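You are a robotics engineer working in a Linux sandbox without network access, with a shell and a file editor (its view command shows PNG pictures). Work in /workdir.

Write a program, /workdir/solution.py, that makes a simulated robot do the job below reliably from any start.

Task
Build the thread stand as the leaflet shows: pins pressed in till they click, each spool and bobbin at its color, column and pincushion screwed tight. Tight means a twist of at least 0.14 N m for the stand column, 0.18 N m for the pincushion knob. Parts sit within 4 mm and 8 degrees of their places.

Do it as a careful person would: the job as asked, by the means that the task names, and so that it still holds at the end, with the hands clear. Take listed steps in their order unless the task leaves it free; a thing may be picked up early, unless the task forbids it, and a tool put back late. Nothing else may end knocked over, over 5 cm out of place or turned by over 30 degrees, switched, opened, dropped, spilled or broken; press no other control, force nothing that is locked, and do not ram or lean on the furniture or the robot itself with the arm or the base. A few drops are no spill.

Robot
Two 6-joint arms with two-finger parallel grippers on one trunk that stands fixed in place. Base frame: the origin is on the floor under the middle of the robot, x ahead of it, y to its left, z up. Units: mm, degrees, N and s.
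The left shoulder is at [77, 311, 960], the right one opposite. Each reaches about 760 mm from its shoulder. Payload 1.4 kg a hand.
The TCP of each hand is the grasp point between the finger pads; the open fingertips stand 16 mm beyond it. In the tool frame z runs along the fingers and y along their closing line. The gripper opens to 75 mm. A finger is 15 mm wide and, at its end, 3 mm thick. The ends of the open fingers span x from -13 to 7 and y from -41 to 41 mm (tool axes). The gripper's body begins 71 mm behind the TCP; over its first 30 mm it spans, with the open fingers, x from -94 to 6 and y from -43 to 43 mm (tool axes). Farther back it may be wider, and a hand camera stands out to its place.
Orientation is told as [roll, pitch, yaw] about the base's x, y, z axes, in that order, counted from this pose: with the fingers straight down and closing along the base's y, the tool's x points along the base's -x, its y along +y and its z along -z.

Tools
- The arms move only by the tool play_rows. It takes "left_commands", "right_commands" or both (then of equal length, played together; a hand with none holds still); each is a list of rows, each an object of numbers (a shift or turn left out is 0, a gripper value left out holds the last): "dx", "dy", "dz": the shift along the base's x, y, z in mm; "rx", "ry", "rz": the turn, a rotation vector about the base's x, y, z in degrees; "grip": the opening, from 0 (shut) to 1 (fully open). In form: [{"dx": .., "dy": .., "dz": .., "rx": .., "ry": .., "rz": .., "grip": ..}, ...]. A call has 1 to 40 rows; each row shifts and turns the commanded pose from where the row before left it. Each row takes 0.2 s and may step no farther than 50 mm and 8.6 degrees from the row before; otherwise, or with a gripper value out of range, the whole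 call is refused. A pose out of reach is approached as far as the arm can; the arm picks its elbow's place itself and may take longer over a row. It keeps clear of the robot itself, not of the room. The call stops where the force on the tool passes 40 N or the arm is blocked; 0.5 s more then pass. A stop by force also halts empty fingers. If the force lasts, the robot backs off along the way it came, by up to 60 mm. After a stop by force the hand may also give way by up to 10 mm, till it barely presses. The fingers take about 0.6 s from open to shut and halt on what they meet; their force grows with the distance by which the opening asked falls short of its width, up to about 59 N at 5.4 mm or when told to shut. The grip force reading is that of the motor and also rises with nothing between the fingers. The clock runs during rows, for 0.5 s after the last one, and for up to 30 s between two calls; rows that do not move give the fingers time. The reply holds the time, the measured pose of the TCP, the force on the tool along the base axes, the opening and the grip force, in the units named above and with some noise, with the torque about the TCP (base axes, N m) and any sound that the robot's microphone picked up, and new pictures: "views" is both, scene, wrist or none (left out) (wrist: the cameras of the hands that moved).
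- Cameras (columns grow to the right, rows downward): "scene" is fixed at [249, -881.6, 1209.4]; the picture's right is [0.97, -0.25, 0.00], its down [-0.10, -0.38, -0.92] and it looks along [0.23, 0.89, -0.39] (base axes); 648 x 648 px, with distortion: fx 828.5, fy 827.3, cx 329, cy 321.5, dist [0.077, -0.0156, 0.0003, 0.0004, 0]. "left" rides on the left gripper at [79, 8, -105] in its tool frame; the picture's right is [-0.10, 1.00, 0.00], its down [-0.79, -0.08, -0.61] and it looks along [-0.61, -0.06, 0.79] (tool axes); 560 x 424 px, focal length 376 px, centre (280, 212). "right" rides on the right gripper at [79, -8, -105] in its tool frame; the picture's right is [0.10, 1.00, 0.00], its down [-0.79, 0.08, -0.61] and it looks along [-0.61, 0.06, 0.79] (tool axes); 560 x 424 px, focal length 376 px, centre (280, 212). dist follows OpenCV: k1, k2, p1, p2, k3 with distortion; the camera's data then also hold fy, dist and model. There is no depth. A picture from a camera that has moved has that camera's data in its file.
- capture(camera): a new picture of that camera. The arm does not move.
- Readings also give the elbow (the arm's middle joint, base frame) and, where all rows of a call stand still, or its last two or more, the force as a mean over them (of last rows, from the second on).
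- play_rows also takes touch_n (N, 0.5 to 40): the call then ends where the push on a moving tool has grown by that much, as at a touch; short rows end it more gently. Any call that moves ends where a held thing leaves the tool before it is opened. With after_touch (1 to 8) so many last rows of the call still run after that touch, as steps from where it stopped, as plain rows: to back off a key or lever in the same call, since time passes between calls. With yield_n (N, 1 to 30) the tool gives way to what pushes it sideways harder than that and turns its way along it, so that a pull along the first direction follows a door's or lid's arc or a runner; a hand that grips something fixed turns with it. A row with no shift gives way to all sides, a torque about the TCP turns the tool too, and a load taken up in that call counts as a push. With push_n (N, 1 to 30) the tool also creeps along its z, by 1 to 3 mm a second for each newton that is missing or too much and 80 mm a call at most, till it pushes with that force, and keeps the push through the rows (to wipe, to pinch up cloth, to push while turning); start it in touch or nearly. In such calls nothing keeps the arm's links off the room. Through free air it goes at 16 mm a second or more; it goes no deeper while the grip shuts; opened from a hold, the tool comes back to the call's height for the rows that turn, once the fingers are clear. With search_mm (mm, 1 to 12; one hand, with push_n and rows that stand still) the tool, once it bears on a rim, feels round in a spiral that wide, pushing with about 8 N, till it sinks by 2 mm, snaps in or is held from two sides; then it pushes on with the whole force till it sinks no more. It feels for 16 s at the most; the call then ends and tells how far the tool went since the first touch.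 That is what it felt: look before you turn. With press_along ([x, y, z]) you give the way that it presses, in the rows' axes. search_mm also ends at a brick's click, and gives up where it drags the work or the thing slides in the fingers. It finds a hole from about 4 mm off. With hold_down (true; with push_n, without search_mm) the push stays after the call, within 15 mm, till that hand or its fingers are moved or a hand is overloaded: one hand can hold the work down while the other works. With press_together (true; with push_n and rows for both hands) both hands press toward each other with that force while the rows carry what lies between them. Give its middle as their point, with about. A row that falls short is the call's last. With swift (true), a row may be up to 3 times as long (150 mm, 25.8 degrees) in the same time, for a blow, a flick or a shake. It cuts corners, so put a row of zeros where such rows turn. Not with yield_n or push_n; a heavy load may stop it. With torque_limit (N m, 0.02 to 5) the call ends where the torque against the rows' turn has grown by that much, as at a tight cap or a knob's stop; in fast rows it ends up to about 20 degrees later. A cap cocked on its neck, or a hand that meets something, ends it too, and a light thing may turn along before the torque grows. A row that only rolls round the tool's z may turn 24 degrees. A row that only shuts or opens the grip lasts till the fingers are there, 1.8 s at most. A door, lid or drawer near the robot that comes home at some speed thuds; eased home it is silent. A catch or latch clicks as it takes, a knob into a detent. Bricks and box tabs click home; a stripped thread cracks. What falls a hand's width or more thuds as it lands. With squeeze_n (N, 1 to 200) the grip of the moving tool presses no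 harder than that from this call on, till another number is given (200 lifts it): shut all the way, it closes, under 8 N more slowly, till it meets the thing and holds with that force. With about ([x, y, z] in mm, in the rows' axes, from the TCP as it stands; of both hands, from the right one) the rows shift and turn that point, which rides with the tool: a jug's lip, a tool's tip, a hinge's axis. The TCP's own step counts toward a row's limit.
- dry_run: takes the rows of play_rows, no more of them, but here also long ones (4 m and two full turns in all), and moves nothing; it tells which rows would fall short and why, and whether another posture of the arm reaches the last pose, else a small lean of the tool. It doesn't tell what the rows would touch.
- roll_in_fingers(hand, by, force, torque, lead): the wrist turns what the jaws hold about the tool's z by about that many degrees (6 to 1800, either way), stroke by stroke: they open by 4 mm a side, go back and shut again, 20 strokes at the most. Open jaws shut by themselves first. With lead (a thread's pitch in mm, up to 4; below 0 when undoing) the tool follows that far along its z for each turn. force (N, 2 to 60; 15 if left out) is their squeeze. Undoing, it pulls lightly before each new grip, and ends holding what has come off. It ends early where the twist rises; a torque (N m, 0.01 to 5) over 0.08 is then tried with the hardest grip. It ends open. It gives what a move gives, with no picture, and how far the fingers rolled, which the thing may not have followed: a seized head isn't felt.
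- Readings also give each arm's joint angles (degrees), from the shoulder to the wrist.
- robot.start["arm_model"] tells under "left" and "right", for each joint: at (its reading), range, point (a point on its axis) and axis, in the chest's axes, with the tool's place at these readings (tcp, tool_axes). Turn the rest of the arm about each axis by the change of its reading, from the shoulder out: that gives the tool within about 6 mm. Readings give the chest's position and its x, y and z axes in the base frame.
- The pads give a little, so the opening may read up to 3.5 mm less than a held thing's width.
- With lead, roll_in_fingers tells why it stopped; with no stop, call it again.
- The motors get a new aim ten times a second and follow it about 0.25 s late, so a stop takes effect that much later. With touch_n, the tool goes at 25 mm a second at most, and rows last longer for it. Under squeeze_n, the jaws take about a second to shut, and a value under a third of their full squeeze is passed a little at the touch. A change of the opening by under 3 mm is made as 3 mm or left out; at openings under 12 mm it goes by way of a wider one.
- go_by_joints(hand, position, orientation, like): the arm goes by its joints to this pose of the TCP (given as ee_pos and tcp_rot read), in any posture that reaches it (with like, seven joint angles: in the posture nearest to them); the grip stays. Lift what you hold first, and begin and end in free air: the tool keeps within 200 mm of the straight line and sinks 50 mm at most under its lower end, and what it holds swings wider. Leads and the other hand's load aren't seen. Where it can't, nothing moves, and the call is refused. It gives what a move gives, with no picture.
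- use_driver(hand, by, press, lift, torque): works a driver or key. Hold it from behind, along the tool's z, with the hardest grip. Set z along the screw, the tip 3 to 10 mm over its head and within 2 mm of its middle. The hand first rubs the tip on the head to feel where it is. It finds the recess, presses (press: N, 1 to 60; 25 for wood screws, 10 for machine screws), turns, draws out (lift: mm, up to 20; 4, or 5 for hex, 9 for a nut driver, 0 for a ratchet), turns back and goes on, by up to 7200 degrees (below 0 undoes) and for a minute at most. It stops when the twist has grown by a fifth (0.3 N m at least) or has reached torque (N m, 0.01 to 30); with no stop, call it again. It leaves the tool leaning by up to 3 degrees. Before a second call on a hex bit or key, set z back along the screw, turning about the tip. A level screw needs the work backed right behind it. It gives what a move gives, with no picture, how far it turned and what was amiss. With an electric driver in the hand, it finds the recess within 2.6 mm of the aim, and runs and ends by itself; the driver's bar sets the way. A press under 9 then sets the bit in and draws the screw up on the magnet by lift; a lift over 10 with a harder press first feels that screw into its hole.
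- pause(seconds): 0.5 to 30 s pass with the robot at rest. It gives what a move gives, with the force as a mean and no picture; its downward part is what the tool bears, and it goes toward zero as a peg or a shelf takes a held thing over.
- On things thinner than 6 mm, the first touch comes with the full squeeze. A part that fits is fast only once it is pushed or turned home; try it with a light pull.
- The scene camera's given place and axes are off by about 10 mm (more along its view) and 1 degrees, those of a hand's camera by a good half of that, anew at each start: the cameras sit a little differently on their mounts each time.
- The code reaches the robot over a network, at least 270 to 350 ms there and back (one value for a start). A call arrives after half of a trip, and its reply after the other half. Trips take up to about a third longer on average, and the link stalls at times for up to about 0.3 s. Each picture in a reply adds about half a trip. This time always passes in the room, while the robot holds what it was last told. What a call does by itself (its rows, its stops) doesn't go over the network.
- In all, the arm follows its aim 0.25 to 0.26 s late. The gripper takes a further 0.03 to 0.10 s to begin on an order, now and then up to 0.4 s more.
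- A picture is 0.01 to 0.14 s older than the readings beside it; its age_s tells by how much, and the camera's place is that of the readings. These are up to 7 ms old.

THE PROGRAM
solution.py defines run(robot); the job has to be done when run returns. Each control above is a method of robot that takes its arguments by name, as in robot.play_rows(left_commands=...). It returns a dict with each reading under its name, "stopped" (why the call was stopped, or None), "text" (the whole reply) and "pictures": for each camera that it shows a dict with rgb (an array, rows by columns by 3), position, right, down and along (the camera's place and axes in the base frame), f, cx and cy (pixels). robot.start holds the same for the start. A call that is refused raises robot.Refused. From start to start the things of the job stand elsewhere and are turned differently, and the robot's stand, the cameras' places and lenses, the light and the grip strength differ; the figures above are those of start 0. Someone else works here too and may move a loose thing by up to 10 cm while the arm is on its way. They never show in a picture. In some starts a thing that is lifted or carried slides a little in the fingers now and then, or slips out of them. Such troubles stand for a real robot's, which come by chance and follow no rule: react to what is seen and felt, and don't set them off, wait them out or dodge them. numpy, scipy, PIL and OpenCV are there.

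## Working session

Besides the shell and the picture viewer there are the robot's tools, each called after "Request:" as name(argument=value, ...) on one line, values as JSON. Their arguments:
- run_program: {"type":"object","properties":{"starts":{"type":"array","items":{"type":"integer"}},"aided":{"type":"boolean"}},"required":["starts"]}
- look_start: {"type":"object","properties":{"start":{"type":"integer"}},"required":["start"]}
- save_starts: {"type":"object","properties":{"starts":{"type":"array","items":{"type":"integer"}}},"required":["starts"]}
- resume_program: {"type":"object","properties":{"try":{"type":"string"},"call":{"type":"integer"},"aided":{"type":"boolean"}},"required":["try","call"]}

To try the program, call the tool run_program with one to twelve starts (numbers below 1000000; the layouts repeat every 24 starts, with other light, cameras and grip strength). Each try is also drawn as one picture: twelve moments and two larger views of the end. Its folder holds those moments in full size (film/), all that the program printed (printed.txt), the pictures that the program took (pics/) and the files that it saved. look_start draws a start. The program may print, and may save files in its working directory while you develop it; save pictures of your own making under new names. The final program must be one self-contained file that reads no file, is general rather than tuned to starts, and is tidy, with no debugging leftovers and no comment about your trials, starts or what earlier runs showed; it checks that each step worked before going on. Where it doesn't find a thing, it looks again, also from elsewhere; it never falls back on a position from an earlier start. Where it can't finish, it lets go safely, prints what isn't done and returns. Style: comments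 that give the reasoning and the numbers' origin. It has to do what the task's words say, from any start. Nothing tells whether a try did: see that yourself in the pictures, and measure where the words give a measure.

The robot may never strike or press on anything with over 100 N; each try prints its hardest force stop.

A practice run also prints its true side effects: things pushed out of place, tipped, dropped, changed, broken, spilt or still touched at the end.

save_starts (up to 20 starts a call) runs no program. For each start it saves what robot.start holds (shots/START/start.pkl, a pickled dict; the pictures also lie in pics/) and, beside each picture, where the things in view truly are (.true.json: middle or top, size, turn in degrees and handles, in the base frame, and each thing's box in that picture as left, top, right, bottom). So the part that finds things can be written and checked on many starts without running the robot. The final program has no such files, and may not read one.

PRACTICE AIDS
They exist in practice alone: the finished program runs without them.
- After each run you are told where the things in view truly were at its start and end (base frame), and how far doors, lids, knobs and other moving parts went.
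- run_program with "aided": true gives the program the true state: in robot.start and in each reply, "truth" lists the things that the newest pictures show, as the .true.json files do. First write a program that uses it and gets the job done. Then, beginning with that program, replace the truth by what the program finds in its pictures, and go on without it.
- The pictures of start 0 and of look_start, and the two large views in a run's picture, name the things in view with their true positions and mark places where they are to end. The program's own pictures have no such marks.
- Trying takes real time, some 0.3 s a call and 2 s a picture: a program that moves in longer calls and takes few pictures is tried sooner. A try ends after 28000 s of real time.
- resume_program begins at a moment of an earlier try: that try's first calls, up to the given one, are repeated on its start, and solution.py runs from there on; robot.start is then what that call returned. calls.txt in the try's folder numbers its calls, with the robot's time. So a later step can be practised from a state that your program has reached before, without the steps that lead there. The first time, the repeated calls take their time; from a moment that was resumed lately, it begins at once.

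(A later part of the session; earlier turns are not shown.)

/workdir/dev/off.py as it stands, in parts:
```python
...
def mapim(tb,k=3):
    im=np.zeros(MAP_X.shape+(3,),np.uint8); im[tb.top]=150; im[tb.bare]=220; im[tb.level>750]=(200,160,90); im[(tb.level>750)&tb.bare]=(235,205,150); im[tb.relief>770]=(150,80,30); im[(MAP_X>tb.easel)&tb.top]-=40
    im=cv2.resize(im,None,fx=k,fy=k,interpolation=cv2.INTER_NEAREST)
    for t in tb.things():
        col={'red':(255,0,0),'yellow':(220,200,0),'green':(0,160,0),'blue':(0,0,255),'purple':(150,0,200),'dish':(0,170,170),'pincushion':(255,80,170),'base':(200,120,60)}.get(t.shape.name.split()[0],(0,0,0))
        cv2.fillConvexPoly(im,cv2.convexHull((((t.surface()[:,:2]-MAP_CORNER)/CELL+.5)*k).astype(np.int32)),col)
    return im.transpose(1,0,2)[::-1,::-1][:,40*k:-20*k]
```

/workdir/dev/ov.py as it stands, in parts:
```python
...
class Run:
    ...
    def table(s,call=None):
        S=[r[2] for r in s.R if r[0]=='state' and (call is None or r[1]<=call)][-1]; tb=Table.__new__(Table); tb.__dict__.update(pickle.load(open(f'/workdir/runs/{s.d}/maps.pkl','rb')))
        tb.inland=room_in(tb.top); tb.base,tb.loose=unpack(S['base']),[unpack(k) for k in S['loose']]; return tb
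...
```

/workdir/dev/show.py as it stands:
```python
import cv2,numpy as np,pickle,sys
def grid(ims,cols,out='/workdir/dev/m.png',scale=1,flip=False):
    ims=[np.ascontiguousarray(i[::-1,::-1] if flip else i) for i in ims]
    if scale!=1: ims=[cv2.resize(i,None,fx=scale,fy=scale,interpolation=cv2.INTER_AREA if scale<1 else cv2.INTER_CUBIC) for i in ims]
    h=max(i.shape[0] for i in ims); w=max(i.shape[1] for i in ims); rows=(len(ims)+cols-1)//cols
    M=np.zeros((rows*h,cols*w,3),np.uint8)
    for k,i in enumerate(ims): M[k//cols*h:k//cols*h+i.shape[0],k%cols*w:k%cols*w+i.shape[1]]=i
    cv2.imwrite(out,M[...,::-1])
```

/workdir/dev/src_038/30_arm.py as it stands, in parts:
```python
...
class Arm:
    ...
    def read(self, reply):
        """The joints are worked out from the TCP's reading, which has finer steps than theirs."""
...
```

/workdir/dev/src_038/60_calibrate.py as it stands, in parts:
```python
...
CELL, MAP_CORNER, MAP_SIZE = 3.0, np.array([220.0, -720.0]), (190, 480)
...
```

View /workdir/dev/m.png

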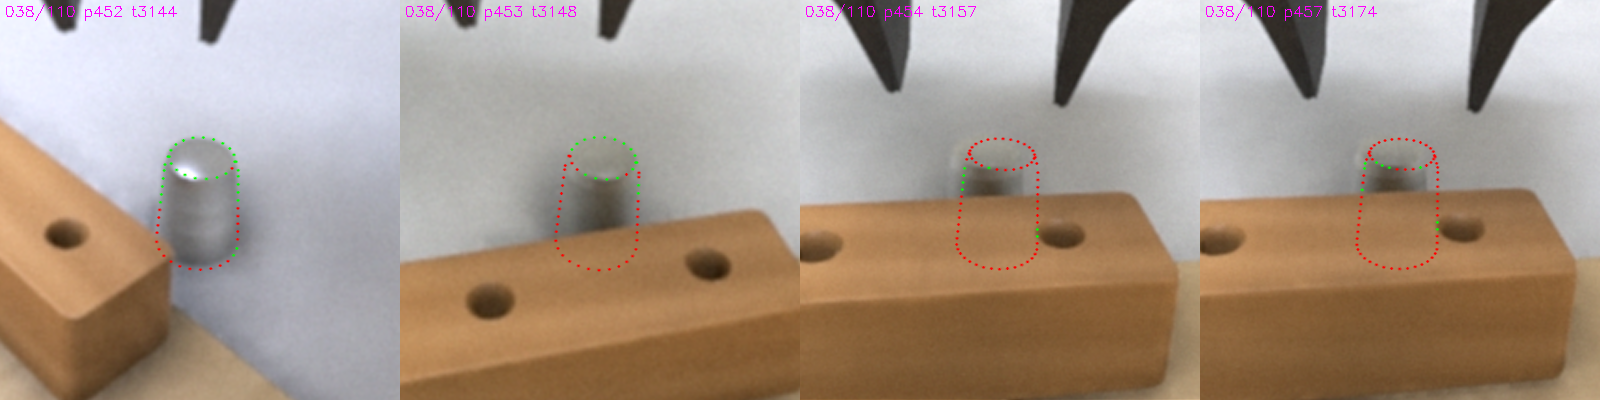

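```bash
cd /workdir/dev && cat > t16.py <<'EOF'
from ov import *
ims=[]
for d in sys.argv[1:]:
    r=Run(d); S=[x for x in r.R if x[0]=='state']; tb=r.table(S[0][1]); im=mapim(tb,3); tb2=r.table(S[1][1])
    c=((tb2.base.p[:2]-MAP_CORNER)/CELL*3).astype(int); im2=np.zeros_like(im)
    print(d,im.shape,tb.base.p,tb2.base.p); ims.append(im)
print(open('off.py').read()[-900:])
grid(ims,2)
EOF
python t16.py 038_start118 038_start108 038_start110 036_start68
```

```text
038_start118 (570, 1260, 3) [524.16 118.7  761.5 ] [477.57 119.16 761.5 ]
038_start108 (570, 1260, 3) [594.26 144.79 761.5 ] [416.97 114.17 761.5 ]
038_start110 (570, 1260, 3) [533.76 139.84 761.5 ] [414.97 112.18 761.5 ]
036_start68 (570, 1260, 3) [493.53 111.89 761.5 ] [422.98 104.17 761.5 ]
]
    class Rb: start=pickle.load(open('/workdir/shots/0/start.pkl','rb'))
    arms={h:Arm(Rb,h) for h in('left','right')}
    for h,a in arms.items(): a.errors=D['errors'][h]
    return arms,tb
def mapim(tb,k=3):
    im=np.zeros(MAP_X.shape+(3,),np.uint8); im[tb.top]=150; im[tb.bare]=220; im[tb.level>750]=(200,160,90); im[(tb.level>750)&tb.bare]=(235,205,150); im[tb.relief>770]=(150,80,30); im[(MAP_X>tb.easel)&tb.top]-=40
    im=cv2.resize(im,None,fx=k,fy=k,interpolation=cv2.INTER_NEAREST)
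    for t in tb.things():
        col={'red':(255,0,0),'yellow':(220,200,0),'green':(0,160,0),'blue':(0,0,255),'purple':(150,0,200),'dish':(0,170,170),'pincushion':(255,80,170),'base':(200,120,60)}.get(t.shape.name.split()[0],(0,0,0))
        cv2.fillConvexPoly(im,cv2.convexHull((((t.surface()[:,:2]-MAP_CORNER)/CELL+.5)*k).astype(np.int32)),col)
    return im.transpose(1,0,2)[::-1,::-1][:,40*k:-20*k]
```

View /workdir/dev/m.png

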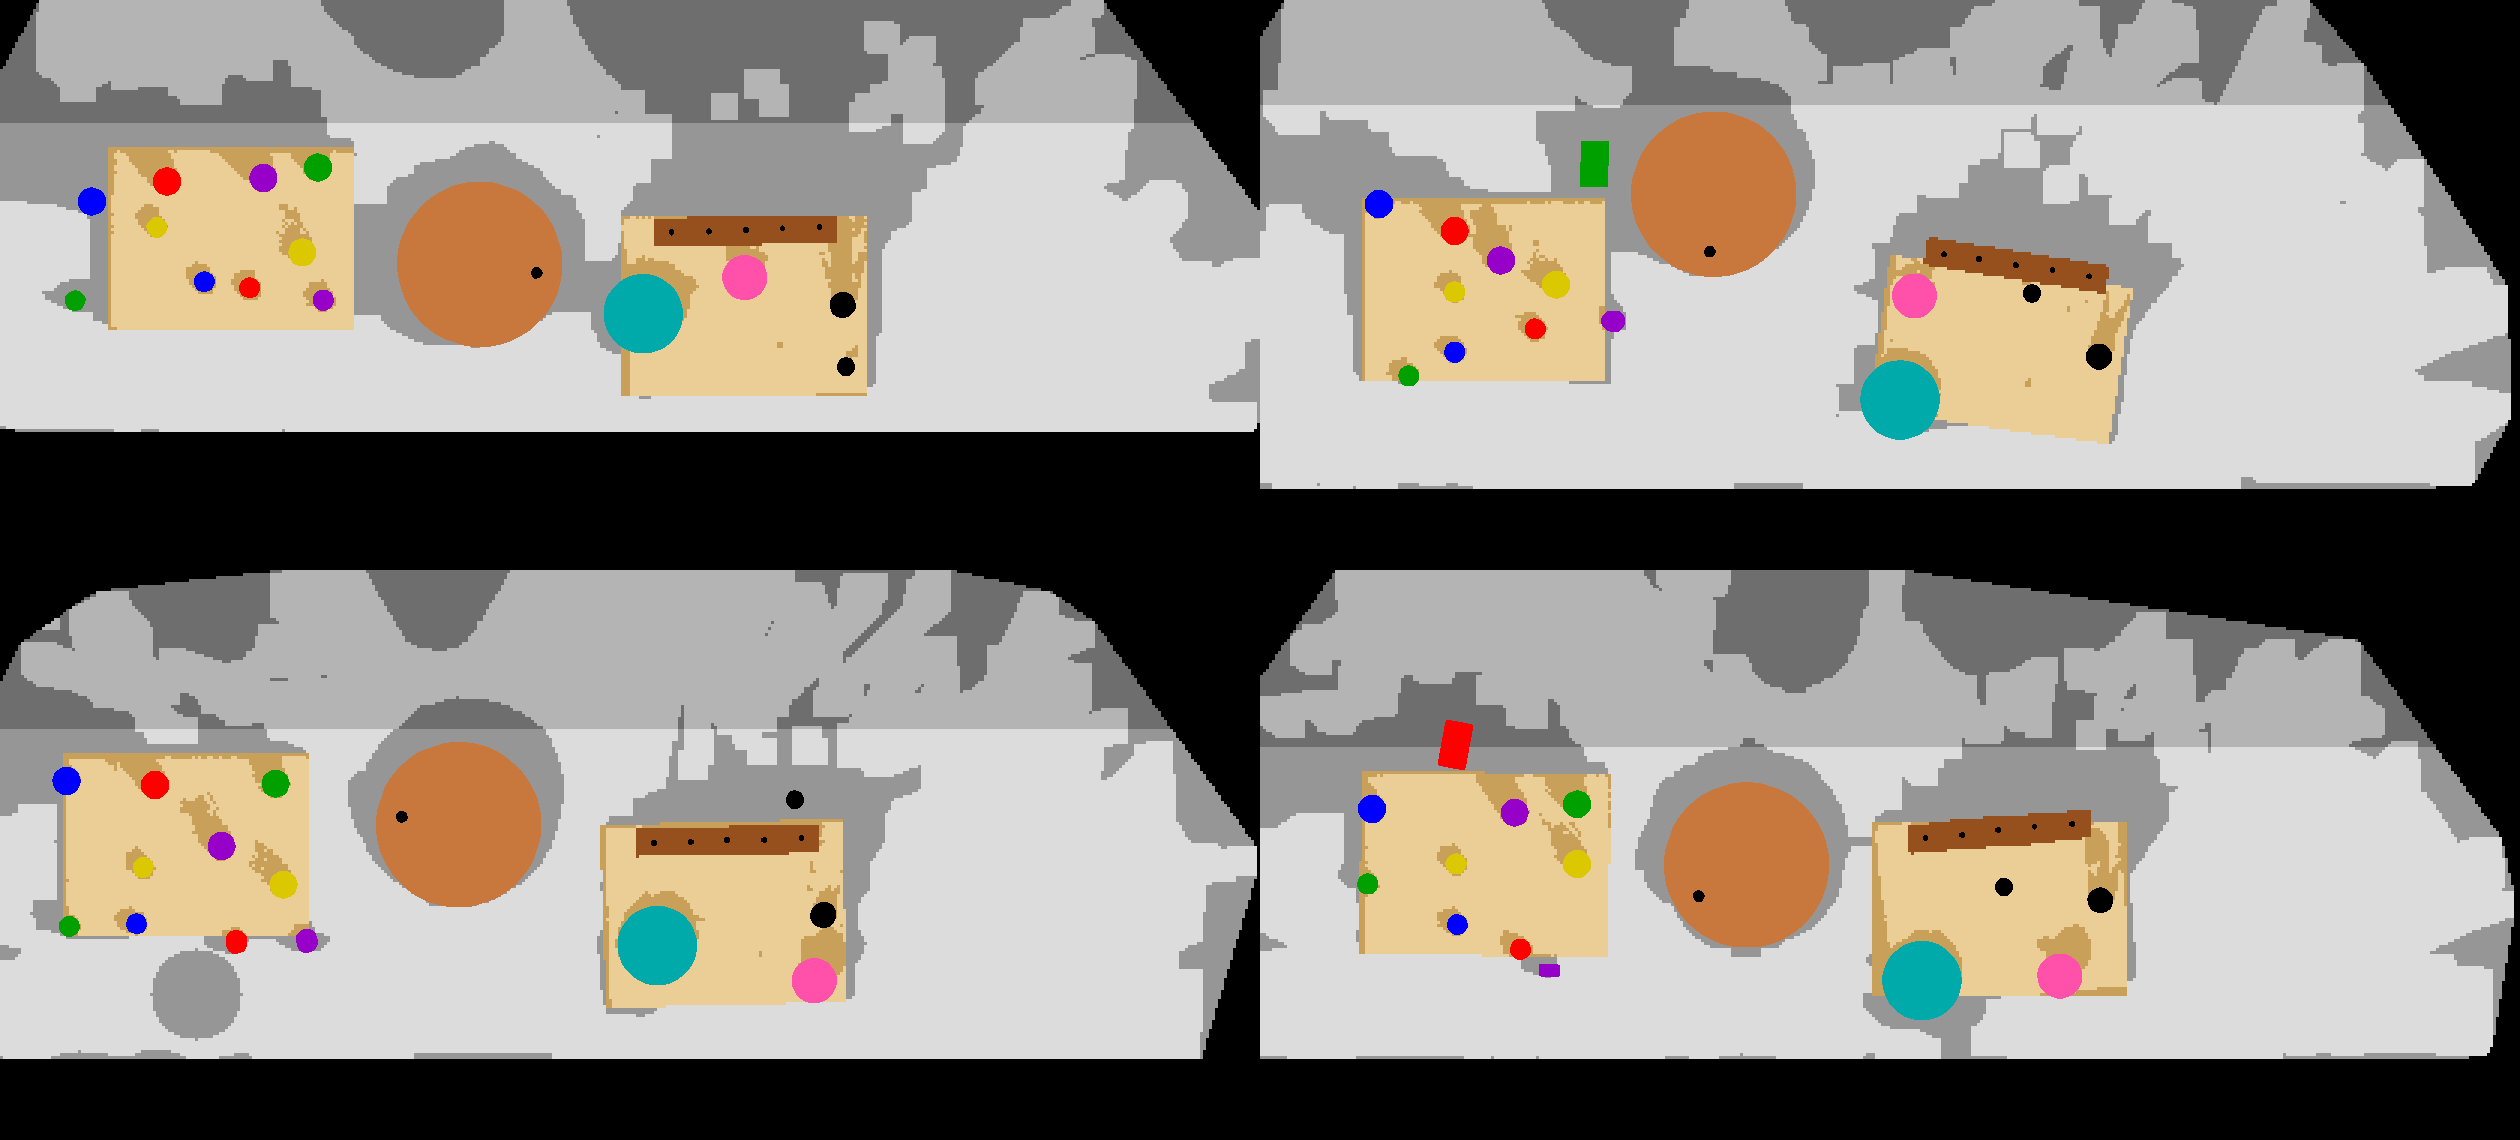

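```bash
cd /workdir; ls; wc -l src/*
```

```text
dev
pics
runs
shots
solution.py
src
start0
   162 src/10_geometry.py
    56 src/20_hand.py
   272 src/30_arm.py
   168 src/40_view.py
   249 src/50_things.py
    36 src/55_shapes.py
   120 src/60_calibrate.py
   230 src/70_table.py
   360 src/75_plan.py
   208 src/80_look.py
   209 src/85_handle.py
   444 src/90_build.py
  2514 total
```

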